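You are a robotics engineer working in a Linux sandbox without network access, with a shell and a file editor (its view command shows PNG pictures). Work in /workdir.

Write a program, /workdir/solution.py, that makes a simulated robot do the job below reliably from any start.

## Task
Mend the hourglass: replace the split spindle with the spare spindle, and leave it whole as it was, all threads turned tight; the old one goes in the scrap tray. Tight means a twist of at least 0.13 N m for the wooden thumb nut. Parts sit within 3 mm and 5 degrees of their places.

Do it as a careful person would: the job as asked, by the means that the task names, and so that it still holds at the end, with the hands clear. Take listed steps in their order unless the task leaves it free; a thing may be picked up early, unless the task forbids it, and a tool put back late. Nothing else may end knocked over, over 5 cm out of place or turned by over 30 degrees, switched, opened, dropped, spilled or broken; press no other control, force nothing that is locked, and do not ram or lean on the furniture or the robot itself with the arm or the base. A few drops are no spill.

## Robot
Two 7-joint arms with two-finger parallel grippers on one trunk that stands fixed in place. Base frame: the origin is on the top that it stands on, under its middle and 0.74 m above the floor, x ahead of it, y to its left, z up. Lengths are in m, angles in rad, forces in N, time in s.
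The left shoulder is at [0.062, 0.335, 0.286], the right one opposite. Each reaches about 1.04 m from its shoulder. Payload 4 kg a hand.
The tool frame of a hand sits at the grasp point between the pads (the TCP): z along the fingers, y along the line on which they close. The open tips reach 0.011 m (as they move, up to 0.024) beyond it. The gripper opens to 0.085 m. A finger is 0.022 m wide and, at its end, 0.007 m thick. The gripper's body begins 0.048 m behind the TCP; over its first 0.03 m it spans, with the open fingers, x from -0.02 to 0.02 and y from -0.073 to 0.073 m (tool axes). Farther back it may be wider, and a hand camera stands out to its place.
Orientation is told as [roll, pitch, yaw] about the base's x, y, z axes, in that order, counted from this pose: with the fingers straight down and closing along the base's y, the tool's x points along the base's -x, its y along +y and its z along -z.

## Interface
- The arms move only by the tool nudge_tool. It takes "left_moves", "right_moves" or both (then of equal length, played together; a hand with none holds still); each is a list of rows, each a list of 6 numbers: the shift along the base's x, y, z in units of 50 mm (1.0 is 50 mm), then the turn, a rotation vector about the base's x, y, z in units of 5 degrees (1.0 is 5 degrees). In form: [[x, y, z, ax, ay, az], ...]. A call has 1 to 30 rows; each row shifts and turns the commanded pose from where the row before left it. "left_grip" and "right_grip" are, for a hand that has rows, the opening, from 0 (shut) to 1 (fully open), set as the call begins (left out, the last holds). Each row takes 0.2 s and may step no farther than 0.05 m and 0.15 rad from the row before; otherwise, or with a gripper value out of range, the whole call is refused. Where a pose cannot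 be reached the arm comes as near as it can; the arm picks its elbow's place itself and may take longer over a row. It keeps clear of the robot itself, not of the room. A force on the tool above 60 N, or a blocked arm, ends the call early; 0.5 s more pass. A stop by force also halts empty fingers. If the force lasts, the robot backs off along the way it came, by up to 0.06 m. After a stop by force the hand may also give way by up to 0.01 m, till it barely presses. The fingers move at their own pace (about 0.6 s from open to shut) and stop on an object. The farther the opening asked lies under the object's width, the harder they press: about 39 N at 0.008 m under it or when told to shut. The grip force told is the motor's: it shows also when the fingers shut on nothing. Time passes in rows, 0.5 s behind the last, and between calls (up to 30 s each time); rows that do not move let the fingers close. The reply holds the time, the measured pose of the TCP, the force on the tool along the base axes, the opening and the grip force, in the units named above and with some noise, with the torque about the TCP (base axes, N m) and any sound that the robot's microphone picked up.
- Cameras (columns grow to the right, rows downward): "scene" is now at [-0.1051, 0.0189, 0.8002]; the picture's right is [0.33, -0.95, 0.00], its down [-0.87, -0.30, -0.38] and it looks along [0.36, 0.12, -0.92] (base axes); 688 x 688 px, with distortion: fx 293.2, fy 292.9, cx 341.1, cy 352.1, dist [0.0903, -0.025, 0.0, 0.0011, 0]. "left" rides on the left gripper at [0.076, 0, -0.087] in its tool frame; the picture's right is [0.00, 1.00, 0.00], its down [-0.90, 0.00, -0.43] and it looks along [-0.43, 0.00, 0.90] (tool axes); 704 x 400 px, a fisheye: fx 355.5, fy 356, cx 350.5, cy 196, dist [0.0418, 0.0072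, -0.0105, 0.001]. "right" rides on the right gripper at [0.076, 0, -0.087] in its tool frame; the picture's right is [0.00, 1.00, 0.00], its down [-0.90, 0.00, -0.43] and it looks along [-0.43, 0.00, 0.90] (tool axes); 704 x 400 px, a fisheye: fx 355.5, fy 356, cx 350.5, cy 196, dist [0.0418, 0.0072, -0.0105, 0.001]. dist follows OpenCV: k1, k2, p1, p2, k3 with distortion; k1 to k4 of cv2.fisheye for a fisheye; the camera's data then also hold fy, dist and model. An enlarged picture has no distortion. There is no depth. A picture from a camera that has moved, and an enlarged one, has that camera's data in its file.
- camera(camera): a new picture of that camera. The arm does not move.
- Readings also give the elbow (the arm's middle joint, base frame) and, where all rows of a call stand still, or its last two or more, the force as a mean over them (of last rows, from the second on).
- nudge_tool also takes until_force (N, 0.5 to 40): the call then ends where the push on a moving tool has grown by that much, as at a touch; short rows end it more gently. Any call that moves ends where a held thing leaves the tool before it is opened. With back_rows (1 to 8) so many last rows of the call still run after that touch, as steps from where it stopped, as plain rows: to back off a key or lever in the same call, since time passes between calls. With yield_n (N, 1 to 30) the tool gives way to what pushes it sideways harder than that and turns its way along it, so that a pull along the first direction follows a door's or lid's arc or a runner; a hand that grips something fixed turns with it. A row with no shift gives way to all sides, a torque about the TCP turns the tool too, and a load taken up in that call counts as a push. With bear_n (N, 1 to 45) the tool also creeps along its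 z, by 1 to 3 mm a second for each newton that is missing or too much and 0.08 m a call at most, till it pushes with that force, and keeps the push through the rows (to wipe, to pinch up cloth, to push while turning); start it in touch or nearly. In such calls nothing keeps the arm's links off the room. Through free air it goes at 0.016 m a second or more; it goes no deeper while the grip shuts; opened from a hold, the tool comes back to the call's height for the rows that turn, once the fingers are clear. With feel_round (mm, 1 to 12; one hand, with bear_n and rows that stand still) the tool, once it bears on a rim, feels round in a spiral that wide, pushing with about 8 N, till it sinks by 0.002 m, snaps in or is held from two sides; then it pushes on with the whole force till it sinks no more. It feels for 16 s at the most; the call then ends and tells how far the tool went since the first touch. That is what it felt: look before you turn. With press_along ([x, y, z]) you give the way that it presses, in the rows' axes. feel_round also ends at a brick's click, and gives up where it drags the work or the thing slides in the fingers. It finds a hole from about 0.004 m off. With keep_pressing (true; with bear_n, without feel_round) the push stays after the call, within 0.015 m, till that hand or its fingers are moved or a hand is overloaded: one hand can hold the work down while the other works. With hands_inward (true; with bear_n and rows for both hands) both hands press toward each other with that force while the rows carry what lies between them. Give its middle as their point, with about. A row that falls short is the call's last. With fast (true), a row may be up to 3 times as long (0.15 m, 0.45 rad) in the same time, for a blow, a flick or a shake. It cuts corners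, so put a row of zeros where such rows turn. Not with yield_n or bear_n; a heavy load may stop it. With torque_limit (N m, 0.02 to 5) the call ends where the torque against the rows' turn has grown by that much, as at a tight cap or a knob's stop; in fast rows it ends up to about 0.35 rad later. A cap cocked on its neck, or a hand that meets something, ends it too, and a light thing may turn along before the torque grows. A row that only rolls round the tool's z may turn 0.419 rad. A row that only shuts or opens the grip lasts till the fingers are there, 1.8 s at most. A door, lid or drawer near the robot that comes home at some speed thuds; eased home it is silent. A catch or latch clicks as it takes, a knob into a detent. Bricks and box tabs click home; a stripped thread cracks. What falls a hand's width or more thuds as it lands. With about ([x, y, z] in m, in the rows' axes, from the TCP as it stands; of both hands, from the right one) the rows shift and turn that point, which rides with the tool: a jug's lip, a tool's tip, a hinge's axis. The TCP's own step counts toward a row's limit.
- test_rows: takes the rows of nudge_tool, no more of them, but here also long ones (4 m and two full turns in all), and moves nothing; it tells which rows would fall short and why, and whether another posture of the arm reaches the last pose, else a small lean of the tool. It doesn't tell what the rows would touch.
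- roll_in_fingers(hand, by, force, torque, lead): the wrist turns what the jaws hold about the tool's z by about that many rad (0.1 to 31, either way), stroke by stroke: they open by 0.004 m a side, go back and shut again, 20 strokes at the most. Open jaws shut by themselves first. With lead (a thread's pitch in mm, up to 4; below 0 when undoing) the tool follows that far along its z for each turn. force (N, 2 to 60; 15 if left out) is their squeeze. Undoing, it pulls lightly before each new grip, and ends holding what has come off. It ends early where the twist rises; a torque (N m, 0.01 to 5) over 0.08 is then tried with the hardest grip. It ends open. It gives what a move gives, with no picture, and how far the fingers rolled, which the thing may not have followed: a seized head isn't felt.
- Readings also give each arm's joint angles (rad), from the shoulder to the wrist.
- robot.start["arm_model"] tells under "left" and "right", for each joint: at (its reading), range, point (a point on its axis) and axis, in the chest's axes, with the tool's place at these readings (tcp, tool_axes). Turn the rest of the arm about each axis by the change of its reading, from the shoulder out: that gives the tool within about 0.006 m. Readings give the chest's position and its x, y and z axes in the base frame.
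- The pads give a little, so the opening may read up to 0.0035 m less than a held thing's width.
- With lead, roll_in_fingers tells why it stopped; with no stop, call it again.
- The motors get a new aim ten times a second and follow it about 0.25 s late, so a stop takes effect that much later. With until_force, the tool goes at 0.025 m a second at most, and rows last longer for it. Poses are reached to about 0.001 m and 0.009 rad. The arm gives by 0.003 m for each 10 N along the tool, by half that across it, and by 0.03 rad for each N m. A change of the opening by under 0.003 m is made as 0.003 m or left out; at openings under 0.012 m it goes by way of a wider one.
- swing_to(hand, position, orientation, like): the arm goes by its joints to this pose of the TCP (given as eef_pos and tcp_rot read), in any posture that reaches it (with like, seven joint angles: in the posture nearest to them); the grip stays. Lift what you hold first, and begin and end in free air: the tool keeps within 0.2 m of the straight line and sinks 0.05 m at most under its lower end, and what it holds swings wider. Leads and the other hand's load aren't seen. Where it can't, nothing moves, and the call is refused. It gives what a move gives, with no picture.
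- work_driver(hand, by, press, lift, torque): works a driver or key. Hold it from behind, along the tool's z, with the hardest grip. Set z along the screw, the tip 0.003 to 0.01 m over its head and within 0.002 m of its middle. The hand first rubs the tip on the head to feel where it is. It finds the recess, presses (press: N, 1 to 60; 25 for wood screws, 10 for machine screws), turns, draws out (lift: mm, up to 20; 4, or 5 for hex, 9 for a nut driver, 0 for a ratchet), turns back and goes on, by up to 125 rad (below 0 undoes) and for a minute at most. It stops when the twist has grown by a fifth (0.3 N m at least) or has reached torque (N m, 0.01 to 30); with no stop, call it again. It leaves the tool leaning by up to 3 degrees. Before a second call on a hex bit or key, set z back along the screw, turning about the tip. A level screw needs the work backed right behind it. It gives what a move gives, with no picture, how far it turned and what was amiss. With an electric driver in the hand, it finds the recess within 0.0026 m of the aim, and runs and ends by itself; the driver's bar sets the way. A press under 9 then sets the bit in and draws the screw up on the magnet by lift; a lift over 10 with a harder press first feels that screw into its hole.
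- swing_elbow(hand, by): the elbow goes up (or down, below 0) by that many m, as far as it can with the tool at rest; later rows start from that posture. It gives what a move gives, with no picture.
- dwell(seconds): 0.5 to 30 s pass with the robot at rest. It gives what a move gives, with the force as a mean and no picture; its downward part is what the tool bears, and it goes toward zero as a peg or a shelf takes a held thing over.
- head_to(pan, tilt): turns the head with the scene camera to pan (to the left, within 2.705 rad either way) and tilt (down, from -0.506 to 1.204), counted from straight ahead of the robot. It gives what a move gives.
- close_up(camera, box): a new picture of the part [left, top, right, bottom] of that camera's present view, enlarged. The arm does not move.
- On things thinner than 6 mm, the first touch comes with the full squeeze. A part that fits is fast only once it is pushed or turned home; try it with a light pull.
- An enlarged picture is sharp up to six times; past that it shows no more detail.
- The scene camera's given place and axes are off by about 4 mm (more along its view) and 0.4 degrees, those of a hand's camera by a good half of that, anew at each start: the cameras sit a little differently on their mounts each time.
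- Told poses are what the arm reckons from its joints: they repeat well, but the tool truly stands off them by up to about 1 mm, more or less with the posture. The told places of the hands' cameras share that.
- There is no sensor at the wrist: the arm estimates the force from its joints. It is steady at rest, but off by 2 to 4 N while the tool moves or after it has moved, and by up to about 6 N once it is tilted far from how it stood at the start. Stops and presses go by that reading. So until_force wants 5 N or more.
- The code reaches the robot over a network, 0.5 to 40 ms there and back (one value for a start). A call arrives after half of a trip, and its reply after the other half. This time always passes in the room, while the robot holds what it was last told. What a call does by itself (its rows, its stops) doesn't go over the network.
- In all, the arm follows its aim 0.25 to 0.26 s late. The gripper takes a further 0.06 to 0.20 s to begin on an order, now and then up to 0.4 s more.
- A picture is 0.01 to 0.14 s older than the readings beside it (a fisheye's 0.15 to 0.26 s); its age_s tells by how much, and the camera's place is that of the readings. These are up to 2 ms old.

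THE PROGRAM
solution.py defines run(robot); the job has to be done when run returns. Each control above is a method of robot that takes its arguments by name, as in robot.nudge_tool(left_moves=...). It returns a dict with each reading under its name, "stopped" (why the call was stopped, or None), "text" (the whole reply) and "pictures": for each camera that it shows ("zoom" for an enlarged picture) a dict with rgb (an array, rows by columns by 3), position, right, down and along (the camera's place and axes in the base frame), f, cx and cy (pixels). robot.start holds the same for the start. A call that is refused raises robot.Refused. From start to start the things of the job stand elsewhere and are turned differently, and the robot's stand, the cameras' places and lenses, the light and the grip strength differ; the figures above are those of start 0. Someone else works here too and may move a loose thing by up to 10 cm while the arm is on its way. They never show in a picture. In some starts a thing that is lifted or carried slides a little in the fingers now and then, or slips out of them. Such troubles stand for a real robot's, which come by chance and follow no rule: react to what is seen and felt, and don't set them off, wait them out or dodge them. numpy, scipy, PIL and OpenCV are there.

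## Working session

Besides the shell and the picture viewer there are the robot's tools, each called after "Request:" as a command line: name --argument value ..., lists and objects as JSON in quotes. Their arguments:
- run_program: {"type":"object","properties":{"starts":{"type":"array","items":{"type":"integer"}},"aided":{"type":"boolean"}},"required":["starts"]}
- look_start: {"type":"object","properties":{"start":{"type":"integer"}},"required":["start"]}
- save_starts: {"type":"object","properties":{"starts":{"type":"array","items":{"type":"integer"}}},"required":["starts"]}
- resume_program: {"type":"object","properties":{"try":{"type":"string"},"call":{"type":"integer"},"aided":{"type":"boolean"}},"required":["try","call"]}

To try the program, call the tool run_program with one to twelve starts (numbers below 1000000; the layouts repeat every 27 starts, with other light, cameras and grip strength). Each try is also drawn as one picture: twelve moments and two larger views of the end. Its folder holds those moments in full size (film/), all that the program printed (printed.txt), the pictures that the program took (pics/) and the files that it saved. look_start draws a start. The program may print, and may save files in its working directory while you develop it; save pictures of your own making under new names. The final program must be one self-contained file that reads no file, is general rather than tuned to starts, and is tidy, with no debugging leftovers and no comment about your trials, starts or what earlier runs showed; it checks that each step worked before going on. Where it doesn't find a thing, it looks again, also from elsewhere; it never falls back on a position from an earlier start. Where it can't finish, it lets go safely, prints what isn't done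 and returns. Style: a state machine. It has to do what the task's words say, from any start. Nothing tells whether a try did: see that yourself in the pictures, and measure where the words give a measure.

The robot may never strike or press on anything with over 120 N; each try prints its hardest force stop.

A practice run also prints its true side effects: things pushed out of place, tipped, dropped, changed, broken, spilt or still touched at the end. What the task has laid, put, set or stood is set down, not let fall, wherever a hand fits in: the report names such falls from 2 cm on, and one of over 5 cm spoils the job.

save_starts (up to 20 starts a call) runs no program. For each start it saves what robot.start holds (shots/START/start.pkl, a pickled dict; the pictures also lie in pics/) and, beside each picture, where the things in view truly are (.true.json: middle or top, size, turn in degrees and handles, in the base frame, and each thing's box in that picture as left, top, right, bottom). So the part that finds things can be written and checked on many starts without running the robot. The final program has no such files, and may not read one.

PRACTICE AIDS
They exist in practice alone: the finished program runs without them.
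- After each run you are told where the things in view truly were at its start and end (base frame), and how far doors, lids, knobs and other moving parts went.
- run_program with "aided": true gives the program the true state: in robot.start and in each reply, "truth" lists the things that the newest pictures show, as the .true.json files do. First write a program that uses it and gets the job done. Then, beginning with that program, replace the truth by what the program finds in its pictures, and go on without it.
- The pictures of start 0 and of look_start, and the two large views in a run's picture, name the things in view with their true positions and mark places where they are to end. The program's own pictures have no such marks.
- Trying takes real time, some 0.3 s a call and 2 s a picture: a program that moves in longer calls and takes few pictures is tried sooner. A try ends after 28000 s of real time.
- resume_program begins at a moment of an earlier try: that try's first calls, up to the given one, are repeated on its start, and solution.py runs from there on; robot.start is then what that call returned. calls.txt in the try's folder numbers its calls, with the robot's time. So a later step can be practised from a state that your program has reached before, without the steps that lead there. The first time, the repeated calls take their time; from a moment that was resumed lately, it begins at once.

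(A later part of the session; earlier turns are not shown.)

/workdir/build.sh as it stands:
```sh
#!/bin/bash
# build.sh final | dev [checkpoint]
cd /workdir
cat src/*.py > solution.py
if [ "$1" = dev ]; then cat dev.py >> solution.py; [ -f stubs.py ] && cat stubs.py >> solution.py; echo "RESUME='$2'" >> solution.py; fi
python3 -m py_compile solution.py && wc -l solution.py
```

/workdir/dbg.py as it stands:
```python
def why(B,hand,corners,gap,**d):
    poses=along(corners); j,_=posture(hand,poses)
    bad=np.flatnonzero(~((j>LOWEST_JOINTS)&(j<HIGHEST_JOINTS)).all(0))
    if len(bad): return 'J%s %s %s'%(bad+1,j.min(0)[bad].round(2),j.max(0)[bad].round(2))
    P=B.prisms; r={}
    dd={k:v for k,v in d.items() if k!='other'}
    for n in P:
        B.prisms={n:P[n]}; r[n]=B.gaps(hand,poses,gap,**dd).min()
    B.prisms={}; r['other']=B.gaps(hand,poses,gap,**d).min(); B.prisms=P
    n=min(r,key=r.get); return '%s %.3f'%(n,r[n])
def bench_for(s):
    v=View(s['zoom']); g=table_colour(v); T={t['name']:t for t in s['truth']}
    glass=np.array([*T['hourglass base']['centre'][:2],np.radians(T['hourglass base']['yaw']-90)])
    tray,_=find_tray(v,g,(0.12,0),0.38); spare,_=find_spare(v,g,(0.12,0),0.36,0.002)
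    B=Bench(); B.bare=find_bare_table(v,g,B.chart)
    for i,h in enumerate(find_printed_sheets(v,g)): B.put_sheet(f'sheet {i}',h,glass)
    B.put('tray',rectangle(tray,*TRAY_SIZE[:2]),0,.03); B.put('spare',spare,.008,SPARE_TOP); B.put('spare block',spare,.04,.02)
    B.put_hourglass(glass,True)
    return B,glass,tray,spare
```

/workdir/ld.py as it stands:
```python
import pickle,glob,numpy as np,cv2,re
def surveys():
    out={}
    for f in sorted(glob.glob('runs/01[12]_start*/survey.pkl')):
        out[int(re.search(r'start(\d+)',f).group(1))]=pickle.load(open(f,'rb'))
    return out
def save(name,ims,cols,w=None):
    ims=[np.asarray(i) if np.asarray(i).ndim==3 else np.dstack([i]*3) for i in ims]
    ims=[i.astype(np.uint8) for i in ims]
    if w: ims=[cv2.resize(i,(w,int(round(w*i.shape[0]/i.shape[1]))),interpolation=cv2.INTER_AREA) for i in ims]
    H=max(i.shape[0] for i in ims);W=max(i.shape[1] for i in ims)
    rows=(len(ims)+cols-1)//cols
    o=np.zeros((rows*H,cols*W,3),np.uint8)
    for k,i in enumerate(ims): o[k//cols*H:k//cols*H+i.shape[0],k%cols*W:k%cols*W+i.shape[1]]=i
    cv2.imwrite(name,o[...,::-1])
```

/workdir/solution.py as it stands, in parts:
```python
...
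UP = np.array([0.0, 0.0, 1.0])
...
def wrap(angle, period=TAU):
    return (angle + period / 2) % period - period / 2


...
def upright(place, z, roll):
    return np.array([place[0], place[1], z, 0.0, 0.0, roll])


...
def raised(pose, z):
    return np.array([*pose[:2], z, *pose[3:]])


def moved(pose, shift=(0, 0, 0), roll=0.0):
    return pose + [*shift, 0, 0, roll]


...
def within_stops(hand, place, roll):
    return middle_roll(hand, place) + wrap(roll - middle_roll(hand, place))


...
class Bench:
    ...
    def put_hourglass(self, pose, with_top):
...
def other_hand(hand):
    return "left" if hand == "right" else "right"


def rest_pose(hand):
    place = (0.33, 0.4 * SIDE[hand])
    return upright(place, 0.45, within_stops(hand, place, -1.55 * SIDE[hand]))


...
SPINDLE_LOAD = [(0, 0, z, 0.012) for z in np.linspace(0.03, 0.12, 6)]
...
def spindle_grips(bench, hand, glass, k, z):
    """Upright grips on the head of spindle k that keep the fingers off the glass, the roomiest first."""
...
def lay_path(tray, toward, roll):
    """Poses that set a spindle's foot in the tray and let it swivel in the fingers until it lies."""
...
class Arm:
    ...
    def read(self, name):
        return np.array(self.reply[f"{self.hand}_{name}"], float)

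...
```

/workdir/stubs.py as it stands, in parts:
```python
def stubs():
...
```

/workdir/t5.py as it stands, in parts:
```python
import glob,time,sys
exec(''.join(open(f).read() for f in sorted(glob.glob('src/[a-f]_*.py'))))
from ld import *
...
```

```bash
cd /workdir
cat > t6.py <<'E'
import glob,time,sys
exec(''.join(open(f).read() for f in sorted(glob.glob('src/[a-f]_*.py'))+['dbg.py']))
from ld import *
S=surveys()
for k in (28,35):
    B,glass,tray,spare=bench_for(S[k]); B.put_hourglass(glass,False); hand='left'
    other=rest_pose(other_hand(hand))
    for g in spindle_grips(B,hand,glass,0,.156)[:3]:
      for s in (0,np.pi):
        toward=wrap(tray[2],np.pi); laying=lay_path(tray,toward,within_stops(hand,tray,toward+s))
        carry=[raised(g,.32),upright(tray,.32,laying[0][5]),raised(laying[0],.2),moved(laying[0],.012*UP)]
        print(k,g[5].round(2),why(B,hand,laying+[raised(laying[-1],.35)],.03,other=other,ignore=['tray']),'|',why(B,hand,carry,.014,other=other,load=SPINDLE_LOAD,ignore=['tray','hourglass rod 0']))
E
python3 t6.py
```

```text
28 -0.28 sheet 0 3 0.003 | sheet 0 3 0.009
28 -0.28 sheet 0 3 0.003 | sheet 0 3 0.009
28 -3.42 sheet 0 3 0.003 | sheet 0 3 0.009
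28 -3.42 sheet 0 3 0.003 | sheet 0 3 0.009
28 -0.53 sheet 0 3 0.003 | sheet 0 3 0.009
28 -0.53 sheet 0 3 0.003 | sheet 0 3 0.009
35 0.16 sheet 0 3 -0.021 | sheet 0 3 -0.011
35 0.16 sheet 0 3 -0.021 | sheet 0 3 -0.011
35 -0.09 sheet 0 3 -0.021 | sheet 0 3 -0.011
35 -0.09 sheet 0 3 -0.021 | sheet 0 3 -0.011
35 -3.23 sheet 0 3 -0.021 | sheet 0 3 -0.011
35 -3.23 sheet 0 3 -0.021 | sheet 0 3 -0.011
```

```bash
cd /workdir; ls; wc -l src/*.py dev.py stubs.py
```

```text
__pycache__
build.sh
dbg.py
dev.py
k.py
ld.py
lib0.py
mont.py
pics
runs
shots
solution.py
src
start0
stubs.py
survey.py
t.py
t1.py
t2.py
t3.py
t4.py
t5.py
t6.py
   51 src/a_head.py
   96 src/b_view.py
   91 src/c_find.py
   56 src/d_fit.py
  215 src/e_space.py
  143 src/f_plan.py
  135 src/g_arm.py
  399 src/h_job.py
   81 dev.py
   43 stubs.py
 1310 total
```

```bash
cd /workdir; cat src/a_head.py src/b_view.py src/c_find.py src/d_fit.py
```

```text
import enum

import cv2
import numpy as np
from scipy.optimize import least_squares
from scipy.spatial.transform import Rotation

TAU = 2 * np.pi
UP = np.array([0.0, 0.0, 1.0])
SIDE = {"left": 1, "right": -1}

# The hourglass and its parts (m). A profile lists (radius, height) pairs.
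ROD_CIRCLE = 0.047
ROD_TOP = 0.171
PLATE_RADIUS = 0.0622
PLATE_TOP = 0.162
NUT_MIDDLE = 0.173
SPINDLE_TOP = 0.147
SPARE_TOP = 0.128
TRAY_SIZE = (0.17, 0.10, 0.03)
SPINDLE_LENGTH = 0.12
THREAD_PITCH = 0.0008
NUT = [(0.0083, 0.0), (0.0104, 0.004), (0.0109, 0.008), (0.01085, 0.012), (0.0105, 0.015), (0.009, 0.018),
       (0.0065, 0.02), (0.002, 0.0215)]
KNOB = [(0.01285, 0.006), (0.0129, 0.009), (0.0133, 0.012), (0.009, 0.014), (0.004, 0.0155)]
PLATE = [(0.0622, -0.008), (0.0619, -0.0052), (0.0582, 0.0)]


def wrap(angle, period=TAU):
    return (angle + period / 2) % period - period / 2


def heading(angle):
    return np.array([np.cos(angle), np.sin(angle), 0.0])


def bearing(vector):
    return np.arctan2(vector[1], vector[0])


def at(place, z):
    return np.array([place[0], place[1], z])


def turn(vector):
    return Rotation.from_rotvec(vector).as_matrix()


def rod_places(pose, z):
    """The three rods of an hourglass whose pose is (x, y, bearing of the first rod)."""
    return [at(pose, z) + ROD_CIRCLE * heading(pose[2] + k * TAU / 3) for k in range(3)]


# ---------------------------------------------------------------- pictures

class View:
    """An enlarged, undistorted picture with its camera. mount corrects the camera's told place."""

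    def __init__(self, picture, mount=np.zeros(6)):
        self.rgb = cv2.GaussianBlur(picture["rgb"].astype(np.float32), (0, 0), 1.0)
        self.told_place = np.array(picture["position"], float)
        self.told_axes = Rotation.from_matrix(
            np.array([picture["right"], picture["down"], picture["along"]], float).T).as_matrix()
        self.focal = picture["f"]
        self.centre = np.array([picture["cx"], picture["cy"]])
        self.correct(mount)

    def correct(self, mount):
        self.place = self.told_place + self.told_axes @ mount[:3]
        self.axes = self.told_axes @ turn(mount[3:])

    def project(self, points):
        local = (np.asarray(points) - self.place) @ self.axes
        return self.centre + self.focal * local[..., :2] / np.maximum(local[..., 2:], 1e-3)

    def on_level(self, pixels, z):
        """Where the rays through these pixels meet the level z."""
        flat = (np.asarray(pixels, float) - self.centre) / self.focal
        rays = np.concatenate([flat, np.ones_like(flat[..., :1])], -1) @ self.axes.T
        return self.place + rays * (z - self.place[2]) / np.minimum(rays[..., 2:], -1e-3)

    def shows(self, pixels):
        height, width = self.rgb.shape[:2]
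        return ((pixels > 1) & (pixels < [width - 2, height - 2])).all(-1)

    def sample(self, pixels, image=None):
        pixels = np.asarray(pixels, np.float32)
        return cv2.remap(self.rgb if image is None else image, pixels[..., 0], pixels[..., 1],
                         cv2.INTER_LINEAR, borderMode=cv2.BORDER_REPLICATE)


class Chart:
    """A square grid in the base frame, onto which a picture is laid at a chosen level."""

    def __init__(self, middle, half, step):
        self.step = step
        self.origin = np.array(middle[:2]) - half
        ticks = np.arange(int(2 * half / step) + 1) * step
        self.xy = self.origin + np.stack(np.meshgrid(ticks, ticks, indexing="ij"), -1)

    def lay(self, view, z, image=None):
        pixels = view.project(np.dstack([self.xy, np.full(self.xy.shape[:2], z)]))
        return view.sample(pixels, image) * (view.shows(pixels) if np.ndim(image) == 2
                                             else view.shows(pixels)[..., None])

    def mean(self, values, radius, inner=0.0):
        """The mean of values over a disc or ring round each cell."""
        reach = int(radius / self.step) + 1
        distance = np.hypot(*np.mgrid[-reach:reach + 1, -reach:reach + 1]) * self.step
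        kernel = ((distance <= radius) & (distance >= inner)).astype(np.float32)
        return cv2.filter2D(values.astype(np.float32), -1, kernel / kernel.sum())

    def shifted(self, values, offset):
        """What lies at this offset from each cell."""
        move = np.float32([[1, 0, -offset[1] / self.step], [0, 1, -offset[0] / self.step]])
        return cv2.warpAffine(values, move, values.shape[::-1])

    def peak(self, values):
        cell = np.unravel_index(np.argmax(values), values.shape)
        return self.xy[cell], cell


def tints(rgb, grey):
    """Red over green, green over blue and brightness, as logarithms, against the table's colour."""
    level = np.log((rgb + 6) / (grey + 6))
    return level[..., 0] - level[..., 1], level[..., 1] - level[..., 2], level[..., 1]


def ramp(values, low, high):
    return np.clip((values - low) / (high - low), 0, 1).astype(np.float32)


def cherry(rgb, grey):
    """How much each pixel looks like the orange wood of the nuts and the sound spindles."""
    red, yellow, _ = tints(rgb, grey)
    return ramp(red, 0.15, 0.4) * ramp(yellow, 0.15, 0.45)


def table_colour(view, middle=(0.08, 0.0), half=0.22):
    """The commonest colour on the table's level round a place."""
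    colours = Chart(middle, half, 0.006).lay(view, 0.0).reshape(-1, 3)
    colours = colours[colours.min(1) > 20]
    levels = np.log(colours)
    features = np.column_stack([levels[:, 0] - levels[:, 1], levels[:, 1] - levels[:, 2], levels[:, 1] / 4])
    probes = features[::max(1, len(features) // 200)]
    near = np.linalg.norm(features[None] - probes[:, None], axis=2) < 0.05
    return np.median(colours[near[np.argmax(near.sum(1))]], axis=0)


def find_nut_triangle(view, grey, middle, half, step):
    """The pose of the hourglass from its three nuts, and how well they show (0 to 1)."""
    chart = Chart(middle, half, step)
    wood = chart.lay(view, NUT_MIDDLE + 0.002, cherry(view.rgb, grey))
    nuts = chart.mean(wood, 0.0095) - chart.mean(wood, 0.018, 0.013)
    best = (0.0, None)
    for angle in np.radians(np.arange(0, 120, 2.5)):
        three = np.array([chart.shifted(nuts, rod) for rod in rod_places((0, 0, angle), 0)])
        score = np.sqrt(np.maximum(three.min(0), 0) * np.maximum(three.mean(0), 0))
        place, cell = chart.peak(score)
        if score[cell] > best[0]:
            best = (score[cell], np.array([*place, angle]))
    return best[1], best[0]


def oblong(length, width, angle, step):
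    """A turned rectangle as an averaging kernel."""
    reach = int(np.hypot(length, width) / 2 / step) + 1
    x, y = np.mgrid[-reach:reach + 1, -reach:reach + 1] * step
    along, across = x * np.cos(angle) + y * np.sin(angle), y * np.cos(angle) - x * np.sin(angle)
    kernel = ramp(length / 2 - abs(along), -step / 2, step / 2) * ramp(width / 2 - abs(across), -step / 2, step / 2)
    return kernel / kernel.sum()


def find_tray(view, grey, middle, half):
    """The tray's pose (x, y, bearing of its length) and the share of it that shows."""
    red, yellow, _ = tints(view.rgb, grey)
    chart = Chart(middle, half, 0.003)
    paint = chart.lay(view, TRAY_SIZE[2], ramp(red - yellow, 0.25, 0.4))
    best = (0.0, None)
    for angle in np.radians(np.arange(0, 180, 3)):
        score = cv2.filter2D(paint, -1, oblong(*TRAY_SIZE[:2], angle, chart.step), borderType=cv2.BORDER_CONSTANT)
        _, cell = chart.peak(score)
        if score[cell] > best[0]:
            best = (score[cell], np.array([*chart.xy[score > 0.995 * score[cell]].mean(0), angle]))
    return best[1], best[0]


def find_spare(view, grey, middle, half, step):
    """Where an upright cherry spindle stands in a yellow block, and how well that shows."""
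    red, yellow, bright = tints(view.rgb, grey)
    chart = Chart(middle, half, step)
    block = ramp(yellow - red, 0.04, 0.12) * ramp(yellow, 0.18, 0.28) * ramp(bright, -0.6, -0.3)
    wood = ramp(red, 0.15, 0.3) * ramp(yellow, 0.08, 0.2) * ramp(red - yellow, -0.12, -0.04) \
        * ramp(yellow - red, -0.45, -0.3)
    heights = np.linspace(0.03, SPARE_TOP - 0.004, 12)
    shaft = np.mean([chart.lay(view, z, wood) for z in heights], axis=0)
    slim = chart.mean(shaft, 0.004) - chart.mean(shaft, 0.016, 0.011)
    score = np.maximum(slim, 0) * np.sqrt(np.clip(chart.mean(chart.lay(view, 0.02, block), 0.04), 0, 0.3) / 0.3)
    place, cell = chart.peak(score)
    return place, score[cell]


def find_printed_sheets(view, grey):
    """Outlines, on the table's level, of the printed sheets that stand about."""
    light = view.rgb[..., 1]
    paper = cv2.morphologyEx(light, cv2.MORPH_CLOSE, np.ones((9, 9), np.uint8))
    red, yellow, _ = tints(cv2.dilate(view.rgb, np.ones((9, 9), np.uint8)), grey)
    marks = ((paper > 1.15 * grey[1]) & (light < 0.8 * paper) & (np.hypot(red, yellow) < 0.17)).astype(np.uint8)
    dense = cv2.blur(marks.astype(np.float32), (61, 61)) > 0.025
    count, labels = cv2.connectedComponents(cv2.dilate(dense.astype(np.uint8), np.ones((25, 25), np.uint8)))
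    sheets = []
    for label in range(1, count):
        rows, columns = np.nonzero((labels == label) & (marks > 0))
        if len(rows) > 300:
            printed = np.zeros_like(marks)
            cv2.fillConvexPoly(printed, cv2.convexHull(np.column_stack([columns, rows])), 1)
            near = cv2.distanceTransform(1 - printed, cv2.DIST_L2, 3) < 60
            _, patches = cv2.connectedComponents((near & (light > 1.15 * grey[1])).astype(np.uint8))
            same_sheet = np.setdiff1d(patches[printed > 0], [0])
            rows, columns = np.nonzero(np.isin(patches, same_sheet) | (printed > 0))
            hull = cv2.convexHull(np.column_stack([columns, rows]))[:, 0]
            sheets.append(view.on_level(hull, 0.0)[:, :2])
    return sheets


def find_bare_table(view, grey, chart):
    """For each cell of the chart, how far the bare table reaches round it."""
    red, yellow, bright = tints(cv2.GaussianBlur(view.rgb, (0, 0), 1.2), grey)
    steep = np.hypot(*np.gradient(bright)) > 0.035
    plain = (np.hypot(red, yellow) < 0.07) & (bright > -0.8) & (bright < 0.3) & ~steep
    bare = (chart.lay(view, 0.0, plain.astype(np.float32)) > 0.5).astype(np.uint8)
    count, labels, stats, _ = cv2.connectedComponentsWithStats(1 - bare)
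    bare[(stats[:, cv2.CC_STAT_AREA] * chart.step ** 2 < 0.008 ** 2)[labels]] = 1
    count, labels = cv2.connectedComponents(cv2.erode(bare, np.ones((3, 3), np.uint8)), connectivity=4)
    under_robot = labels[np.linalg.norm(chart.xy, axis=2) < 0.13]
    keep = [label for label in range(1, count) if (under_robot == label).sum() * chart.step ** 2 > 0.03 ** 2]
    table = np.pad(np.isin(labels, keep), 1).astype(np.uint8)
    return cv2.distanceTransform(table, cv2.DIST_L2, 5)[1:-1, 1:-1] * chart.step


# ---------------------------------------------------------------- outlines

def surface(profile):
    """Points all over a turned part that stands on the origin."""
    angles = np.arange(72) * TAU / 72
    return np.array([[radius * np.cos(a), radius * np.sin(a), z] for radius, z in profile for a in angles])


def outline(view, points, count):
    """Which of a convex part's points lie on its outline in the view, and the outward normals there."""
    angles = np.arange(count) * TAU / count
    normals = np.column_stack([np.cos(angles), np.sin(angles)])
    return np.argmax(view.project(points) @ normals.T, axis=0), normals


def edges_near(view, pixels, normals, reach):
    """The strongest colour edge within reach along each normal: its offset and its strength."""
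    offsets = np.arange(-reach - 1, reach + 1.01, 0.5)
    sideways = normals[:, ::-1] * [1, -1]
    colours = np.mean([view.sample(pixels[:, None] + shift * sideways[:, None] + offsets[:, None] * normals[:, None])
                       for shift in (-1.5, 0, 1.5)], axis=0)
    slope = np.linalg.norm(np.gradient(np.sqrt(colours + 10), 0.5, axis=1), axis=2)
    best = 2 + np.argmax((slope * (1 - 0.5 * (offsets / (reach + 1)) ** 2))[:, 2:-2], axis=1)
    before, peak, after = (slope[np.arange(len(best)), best + k] for k in (-1, 0, 1))
    between = np.clip(0.5 * (before - after) / np.minimum(before - 2 * peak + after, -1e-6), -1, 1)
    crest = (peak >= before) & (peak >= after) & view.shows(pixels)
    return offsets[best] + 0.5 * between, ramp(peak, 0.04, 0.2) * crest


def fit_outlines(sights, guess, spread, reaches=(9, 6, 4, 2.5, 2.5)):
    """Adjusts parameters until the parts' outlines lie on edges in the pictures.

    sights(parameters) lists (view, points of a convex part); spread tells how far each parameter may
    be off. Returns the parameters and, for each part, the share of its outline that lies on an edge.
    """
    guess, spread = np.array(guess, float), np.array(spread, float)
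    steps = np.zeros(len(guess))
    for reach in reaches:
        marks = []
        for view, points in sights(guess + steps * spread):
            chosen, normals = outline(view, points, 48)
            pixels = view.project(points[chosen])
            offsets, weights = edges_near(view, pixels, normals, reach)
            marks.append((chosen, normals, (pixels * normals).sum(1) + offsets, weights))

        def misses(steps):
            return [(view.project(points[chosen]) * normals).sum(1) - edge for (view, points), (chosen, normals, edge, _)
                    in zip(sights(guess + steps * spread), marks)]

        weights = np.concatenate([mark[3] for mark in marks])
        steps = least_squares(lambda steps: np.concatenate([np.concatenate(misses(steps)) * weights / 2, steps / 2]),
                              steps, loss="cauchy", f_scale=0.12 * reach, max_nfev=8, diff_step=None).x
    shares = [np.mean((abs(miss) < 1.5) & (mark[3] > 0.3)) for miss, mark in zip(misses(steps), marks)]
    return guess + steps * spread, np.array(shares)
```

```bash
cd /workdir; cat src/e_space.py src/f_plan.py
```

```text
# ---------------------------------------------------------------- room to move
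# A pose is [x, y, z, lean about x, lean about y, roll]; roll is the bearing of the hand's camera.

UPPER_ARM, FOREARM, HAND_LENGTH = 0.4208, 0.3144, 0.3095
LOWEST_JOINTS = np.array([-2.9, -2.1, -1.0, 0.2, -2.6, 0.1, -2.86])
HIGHEST_JOINTS = np.array([2.9, 2.1, 1.0, 2.48, 2.6, 1.98, 2.86])
TRAVEL_HEIGHT = 0.35


def shoulder(hand):
    return np.array([0.06, 0.33 * SIDE[hand], 0.2857])


def upright(place, z, roll):
    return np.array([place[0], place[1], z, 0.0, 0.0, roll])


def leaning(place, toward, lean, roll):
    """A pose with the wrist leaning out toward a bearing."""
    return np.array([*place, -lean * np.sin(toward), lean * np.cos(toward), roll])


def raised(pose, z):
    return np.array([*pose[:2], z, *pose[3:]])


def moved(pose, shift=(0, 0, 0), roll=0.0):
    return pose + [*shift, 0, 0, roll]


def tool_axes(poses):
    poses = np.asarray(poses)
    return turn(poses[..., 3:] * [1, 1, 0]) @ turn(poses[..., 3:] * [0, 0, 1]) @ np.diag([1.0, -1.0, -1.0])


def middle_roll(hand, place):
    """The roll that leaves the wrist midway between its stops."""
    return bearing(np.asarray(place[:2]) - shoulder(hand)[:2])


def within_stops(hand, place, roll):
    return middle_roll(hand, place) + wrap(roll - middle_roll(hand, place))


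def between(start, end, step, angle_step):
    """Evenly spaced poses after start, up to end."""
    change = end - start
    turned = np.linalg.norm(change[3:5]) + abs(change[5])
    count = max(1, int(np.ceil(max(np.linalg.norm(change[:3]) / step, turned / angle_step) - 1e-6)))
    return start + change * np.arange(1, count + 1)[:, None] / count


def along(corners):
    return np.vstack([corners[0]] + [between(a, b, 0.02, 0.15) for a, b in zip(corners, corners[1:])])


def posture(hand, poses):
    """Joint angles, with the elbow straight up, and the elbow's place for each pose."""
    side, axes = SIDE[hand], tool_axes(poses)
    reach = poses[:, :3] - HAND_LENGTH * axes[:, :, 2] - shoulder(hand)
    bend = np.arccos(np.clip(((reach ** 2).sum(1) - UPPER_ARM ** 2 - FOREARM ** 2) / (2 * UPPER_ARM * FOREARM), -1, 1))
    swing = np.arctan2(reach[:, 1], reach[:, 0])
    lift = np.arctan2(np.hypot(reach[:, 0], reach[:, 1]), reach[:, 2]) \
        - np.arctan2(FOREARM * np.sin(bend), UPPER_ARM + FOREARM * np.cos(bend))
    forearm = Rotation.from_euler("ZY", np.column_stack([swing, lift + bend])).as_matrix()
    wrist = forearm.transpose(0, 2, 1) @ axes @ np.diag([-1.0, -1.0, 1.0])
    joints = np.column_stack([-side * swing, lift, 0 * lift, bend, side * np.arctan2(wrist[:, 1, 2], wrist[:, 0, 2]),
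                              np.arccos(np.clip(wrist[:, 2, 2], -1, 1)),
                              side * np.arctan2(wrist[:, 2, 1], -wrist[:, 2, 0])])
    outward = np.column_stack([np.sin(lift) * np.cos(swing), np.sin(lift) * np.sin(swing), np.cos(lift)])
    return joints, shoulder(hand) + UPPER_ARM * outward


def hand_balls(gap):
    """Balls (x, y, z, radius) in the tool frame that cover a hand, with some margin."""
    balls = [(0, 0, z, 0.055) for z in (-0.14, -0.18, -0.22, -0.26, -0.31)]
    balls += [(0, 0, -0.1, 0.048), (0.078, 0, -0.098, 0.036), (0.05, 0, -0.11, 0.03)]
    for side in (-1, 1):
        balls += [(x, side * (gap / 2 + 0.0035), z, 0.006) for x in (-0.007, 0.007) for z in (0.019, 0.009)]
        balls += [(0, side * (gap / 2 + 0.006), -0.006, 0.013), (0, side * (gap / 2 + 0.017), -0.032, 0.02),
                  (0, side * (0.03 + gap / 5), -0.064, 0.027)]
    return np.array(balls)


def arm_balls(hand, poses, gap, load=()):
    """For each pose, the middles of balls that cover the arm and what it holds; and their radii."""
    _, elbows = posture(hand, poses)
    axes, balls = tool_axes(poses), np.vstack([hand_balls(gap), np.reshape(load, (-1, 4))])
    wrists = poses[:, :3] - HAND_LENGTH * axes[:, :, 2]
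    shares = np.linspace(0, 1, 8)[:, None]
    links = [start[:, None] + shares * (elbows - start)[:, None] for start in (wrists, 0 * wrists + shoulder(hand))]
    middles = poses[:, None, :3] + balls[:, :3] @ axes.transpose(0, 2, 1)
    return np.concatenate([middles] + links, axis=1), np.r_[balls[:, 3], np.full(16, 0.055)]


def distance_to(corners, points):
    """How far points lie outside a convex outline; below zero inside it."""
    sides = np.roll(corners, -1, axis=0) - corners
    offsets = points[..., None, :] - corners
    shares = np.clip((offsets * sides).sum(-1) / np.maximum((sides ** 2).sum(-1), 1e-12), 0, 1)
    distance = np.linalg.norm(offsets - shares[..., None] * sides, axis=-1).min(-1)
    cross = sides[:, 0] * offsets[..., 1] - sides[:, 1] * offsets[..., 0]
    return np.where((cross > 0).all(-1) | (cross < 0).all(-1), -distance, distance)


def rectangle(pose, length, width):
    return np.array([(at(pose, 0) + a * length / 2 * heading(pose[2]) + b * width / 2 * heading(pose[2] + TAU / 4))[:2]
                     for a, b in ((1, 1), (-1, 1), (-1, -1), (1, -1))])


class Bench:
    """The table's bare places and all that stands on it, as upright prisms."""

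    def __init__(self):
        self.chart = Chart((0.12, 0.0), 0.39, 0.003)
        self.bare = np.zeros(self.chart.xy.shape[:2])
        self.prisms = {}
        self.put("post bracket", rectangle((0.01, 0, 0), 0.12, 0.056), 0.0, 0.125)
        self.put("post foot", (0, 0), 0.05, 0.06)
        for k, z in enumerate(np.arange(0.12, 0.8, 0.06)):
            self.put(f"post {k}", (-0.29 * (z - 0.09), 0), 0.03, z + 0.06, z)
        for hand in SIDE:
            self.put(f"{hand} column", shoulder(hand)[:2], 0.048, 0.3)

    def put(self, name, corners, radius, high, low=-1.0):
        self.prisms[name] = (np.reshape(corners, (-1, 2)), radius, low, high)

    def remove(self, prefix):
        self.prisms = {name: prism for name, prism in self.prisms.items() if not name.startswith(prefix)}

    def put_sheet(self, name, corners, facing):
        """A standing card, which slopes away from its long edge that faces a place."""
        corners = cv2.convexHull(corners.astype(np.float32))[:, 0]
        rough = cv2.approxPolyDP(corners, 0.012, True)[:, 0]
        sides = np.roll(rough, -1, axis=0) - rough
        inward = sides[:, ::-1] * [-1, 1]
        inward *= np.sign((inward * (rough.mean(0) - rough)).sum(1, keepdims=True))
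        toward = rough.mean(0) - facing[:2]
        front = np.argmax(inward @ toward)
        back = bearing(inward[front])
        for k, low in enumerate((0.0, 0.07, 0.14, 0.21)):
            middle = at(rough[front], 0) + (0.985 + low / 3) * heading(back)
            area, part = cv2.intersectConvexConvex(corners, rectangle((*middle[:2], back), 2, 3).astype(np.float32))
            if area > 0:
                self.put(f"{name} {k}", part.astype(float), 0.0, low + 0.07)

    def put_hourglass(self, pose, with_top):
        self.remove("hourglass")
        self.put("hourglass base", pose[:2], PLATE_RADIUS, 0.028)
        for k, (radius, low, high) in enumerate([(0.027, 0, 0.06), (0.02, 0, 0.07), (0.012, 0, 0.15),
                                                 (0.02, 0.104, 0.15), (0.027, 0.114, 0.15)]):
            self.put(f"hourglass glass {k}", pose[:2], radius, high, low)
        for k, rod in enumerate(rod_places(pose, 0)):
            self.put(f"hourglass rod {k}", rod[:2], 0.0075, ROD_TOP + 0.013 * with_top)
        if with_top:
            self.put("hourglass top", pose[:2], PLATE_RADIUS, PLATE_TOP, SPINDLE_TOP)
            self.put("hourglass knob", pose[:2], 0.013, PLATE_TOP + 0.016, PLATE_TOP)

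    def gaps(self, hand, poses, gap, other=None, load=(), ignore=()):
        """For each pose, the least room round the arm; -1 where it is out of reach.

        other is the pose of the other hand.
        """
        poses = np.atleast_2d(poses)
        joints, _ = posture(hand, poses)
        middles, radii = arm_balls(hand, poses, gap, load)
        least = np.where(((joints > LOWEST_JOINTS) & (joints < HIGHEST_JOINTS)).all(1), 1.0, -1.0)
        for name, (corners, radius, low, high) in self.prisms.items():
            if name.startswith(tuple(ignore)):
                continue
            some = slice(-16) if name == f"{hand} column" else slice(None)
            aside = distance_to(corners, middles[:, some, :2]) - radius
            above = np.maximum(middles[:, some, 2] - high, low - middles[:, some, 2])
            away = np.hypot(np.maximum(aside, 0), np.maximum(above, 0)) + np.minimum(np.maximum(aside, above), 0)
            least = np.minimum(least, (away - radii[some]).min(1))
        if other is not None:
            other_middles, other_radii = arm_balls(other_hand(hand), other[None], 0.04)
            apart = np.linalg.norm(middles[:, :, None] - other_middles[0], axis=-1) - radii[:, None] - other_radii
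            least = np.minimum(least, apart.min((1, 2)))
        return least

    def room(self, hand, corners, gap, **details):
        """The least room along a path through these poses."""
        poses = along(corners)
        joints, _ = posture(hand, poses)
        if len(poses) > 1 and abs(np.diff(joints, axis=0)).max() > 1.0:
            return -1.0
        return self.gaps(hand, poses, gap, **details).min()

    def roll_range(self, hand, place, z, gap, **details):
        """The widest span of rolls through which an upright hand can turn at a place."""
        rolls = middle_roll(hand, place) + np.linspace(-2.65, 2.65, 29)
        free = self.gaps(hand, [upright(place, z, roll) for roll in rolls], gap, **details) > 0
        changes = np.flatnonzero(np.diff(np.r_[False, free, False])).reshape(-1, 2)
        first, past = max(changes, key=lambda span: span[1] - span[0], default=(14, 15))
        return rolls[first], rolls[past - 1]

    def spots(self, radius, near):
        """Bare places with room for a thing of this radius, nearest first."""
        places = self.chart.xy[::4, ::4][self.bare[::4, ::4] > radius]
        for name, (corners, size, low, _) in self.prisms.items():
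            if low < 0.03:
                places = places[distance_to(corners, places) - size > radius]
        return places[np.argsort(np.linalg.norm(places - near[:2], axis=1))]


def other_hand(hand):
    return "left" if hand == "right" else "right"


def rest_pose(hand):
    place = (0.33, 0.4 * SIDE[hand])
    return upright(place, 0.45, within_stops(hand, place, -1.55 * SIDE[hand]))


# ---------------------------------------------------------------- plans

NUT_GRIP = 0.027        # the TCP over a gripped nut's foot
KNOB_GRIP = 0.0265      # the TCP over the top's upper face
SPARE_GRIP = -0.008     # the TCP over the spare's upper end
SPLIT_GRIP = 0.009      # the TCP over the split spindle's upper end
CARRY_HEIGHT = 0.235
SPINDLE_CARRY_HEIGHT = 0.32
LAY_LEAN = np.radians(40)
NUT_LOAD = [(0, 0, 0.016, 0.014)]
TOP_LOAD = [(*(0.052 * heading(a))[:2], 0.032, 0.014) for a in np.arange(16) * TAU / 16]
SPINDLE_LOAD = [(0, 0, z, 0.012) for z in np.linspace(0.03, 0.12, 6)]


def hold_path(rod, toward, lean, hand):
    """From travel height to a grip on a spindle's waist, with the camera underneath."""
    waist = at(rod, 0.075)
    pose = leaning(waist, toward, lean, within_stops(hand, waist + 0.25 * heading(toward), toward))
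    back = -tool_axes(pose)[:, 2]
    ready = moved(pose, 0.075 * back + 0.02 * heading(toward))
    return [raised(ready, TRAVEL_HEIGHT), ready, moved(pose, 0.045 * back), moved(pose, 0.013 * back)]


def plan_hold(bench, glass, helper):
    """The best way for a hand to steady the hourglass by a spindle while the other turns the nuts."""
    worker, options = other_hand(helper), []
    for k, rod in enumerate(rod_places(glass, 0)):
        for offset in np.radians(np.arange(-48, 49, 6)):
            for lean in np.radians([44, 52, 60]):
                toward = glass[2] + k * TAU / 3 + offset
                path = hold_path(rod, toward, lean, helper)
                if bench.gaps(helper, path, 0.028, ignore=[f"hourglass rod {k}"]).min() < 0:
                    continue
                room = bench.room(helper, path, 0.028, other=rest_pose(worker), ignore=[f"hourglass rod {k}"])
                far_room = bench.room(helper, path, 0.028, ignore=["hourglass"])
                if room > 0:
                    merit = 20 * min(far_room, 0.03) + 60 * min(room, 0.004) - 0.5 * offset ** 2 - abs(lean - 0.9)
                    options.append((merit, k, toward, lean, path))
    best = None
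    for merit, k, toward, lean, path in sorted(options, key=lambda option: -option[0])[:12]:
        spans = [np.ptp(stroke_range(bench, worker, rod, path[-1])) for rod in rod_places(glass, 0)]
        merit += 0.2 * np.mean(spans)
        if min(spans) > 1.2 and (best is None or merit > best["merit"]):
            best = dict(merit=merit, hand=helper, rod=k, path=path)
    return best


def stroke_range(bench, hand, rod, other):
    return bench.roll_range(hand, rod, PLATE_TOP + NUT_GRIP, 0.034, other=other, ignore=["hourglass"])


def carry_path(start, end, height):
    return [start, raised(start, height), raised(end, height), end]


def plan_parking(bench, hand, start, radius, grip_height, load, other):
    """A path that takes a gripped part from start to a bare spot; None if there is none."""
    for margin in (0.018, 0.006):
        for spot in bench.spots(radius + margin / 3, start):
            ends = np.array([upright(spot, grip_height, middle_roll(hand, spot) + roll)
                             for roll in np.linspace(-2.5, 2.5, 11)])
            gaps = np.minimum(bench.gaps(hand, ends, 0.04, other=other), 0.02)
            for k in np.argsort(0.001 * abs(ends[:, 5] - start[5]) - gaps)[:2]:
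                path = carry_path(start, ends[k], CARRY_HEIGHT)
                if gaps[k] > margin and bench.room(hand, path[2:], 0.04, other=other, load=load) > margin \
                        and bench.room(hand, path[1:3], 0.025, other=other, load=load) > 0:
                    return path
    return None


def spindle_grips(bench, hand, glass, k, z):
    """Upright grips on the head of spindle k that keep the fingers off the glass, the roomiest first."""
    rod, options = rod_places(glass, 0)[k], []
    for side in (0, np.pi):
        for offset in (0, -0.25, 0.25):
            grip = upright(rod, z, within_stops(hand, rod, glass[2] + k * TAU / 3 + side + offset))
            path = [raised(grip, TRAVEL_HEIGHT), grip]
            room = bench.room(hand, path, 0.03, other=rest_pose(other_hand(hand)), ignore=[f"hourglass rod {k}"])
            if room > 0:
                options.append((abs(offset) + 0.05 * abs(grip[5] - middle_roll(hand, rod)), grip))
    return [grip for _, grip in sorted(options, key=lambda option: option[0])]


def lay_path(tray, toward, roll):
    """Poses that set a spindle's foot in the tray and let it swivel in the fingers until it lies."""
    hinge = SPLIT_GRIP + 0.006
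    length = SPINDLE_LENGTH - 0.006
    foot = at(tray, 0.009) - 0.056 * heading(toward)
    poses = []
    for share in np.linspace(0, 1, 9):
        slope = LAY_LEAN + share * (np.radians(86.5) - LAY_LEAN)
        head = foot + length * (np.sin(slope) * heading(toward) + np.cos(slope) * UP)
        pose = leaning(head, toward, LAY_LEAN * (1 - share), roll)
        poses.append(moved(pose, -hinge * tool_axes(pose)[:, 2]))
    return poses


def plan_scrapping(bench, hand, glass, k, tray):
    """The grip on the split spindle, the path to the tray and the poses that lay it down."""
    best, other = None, rest_pose(other_hand(hand))
    grips = spindle_grips(bench, hand, glass, k, SPINDLE_TOP + SPLIT_GRIP)[:3]
    for toward in tray[2] + np.add.outer((0, np.pi), (0, -0.3, 0.3)).ravel():
        for side in (0, np.pi):
            laying = lay_path(tray, toward, within_stops(hand, tray, toward + side))
            room = bench.room(hand, laying + [raised(laying[-1], TRAVEL_HEIGHT)], 0.03, other=other, ignore=["tray"])
            for grip in grips if room > 0 else ():
                carry = [raised(grip, SPINDLE_CARRY_HEIGHT), upright(tray, SPINDLE_CARRY_HEIGHT, laying[0][5]),
                         raised(laying[0], 0.2), moved(laying[0], 0.012 * UP)]
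                least = min(room, bench.room(hand, carry, 0.014, other=other, load=SPINDLE_LOAD,
                                             ignore=["tray", f"hourglass rod {k}"]))
                merit = min(least, 0.02) - 0.001 * abs(laying[0][5] - grip[5]) - 0.02 * abs(np.sin(toward - tray[2]))
                if least > 0 and (best is None or merit > best["merit"]):
                    best = dict(merit=merit, hand=hand, grip=grip, carry=carry, laying=laying)
    return best


def plan_fetching(bench, hand, glass, k, spare):
    """The grip on the spare in its block and the grip with which it ends on rod k."""
    best, other = None, rest_pose(other_hand(hand))
    for seat in spindle_grips(bench, hand, glass, k, SPINDLE_TOP + SPARE_GRIP)[:3]:
        for roll in middle_roll(hand, spare) + np.linspace(-2.6, 2.6, 27):
            grip = upright(spare, SPARE_TOP + SPARE_GRIP, roll)
            room = bench.room(hand, carry_path(grip, seat, SPINDLE_CARRY_HEIGHT)[:3], 0.034, other=other,
                              ignore=["spare"])
            merit = min(room, 0.02) - 0.002 * abs(roll - seat[5])
            if room > 0 and (best is None or merit > best["merit"]):
                best = dict(merit=merit, hand=hand, grip=grip, seat=seat)
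        if best:
            break
    return best


def plan_lifting(bench, hand, glass):
    """A path that takes the top by its knob to a bare spot; None if there is none."""
    other = rest_pose(other_hand(hand))
    grips = np.array([upright(glass, PLATE_TOP + KNOB_GRIP, middle_roll(hand, glass) + roll)
                      for roll in (0, -0.7, 0.7, -1.4, 1.4)])
    gaps = np.minimum(bench.gaps(hand, grips, 0.045, other=other, ignore=["hourglass"]), 0.02)
    if gaps.max() < 0:
        return None
    return plan_parking(bench, hand, grips[np.argmax(gaps)], PLATE_RADIUS + 0.003, 0.015 + KNOB_GRIP, TOP_LOAD, other)
```

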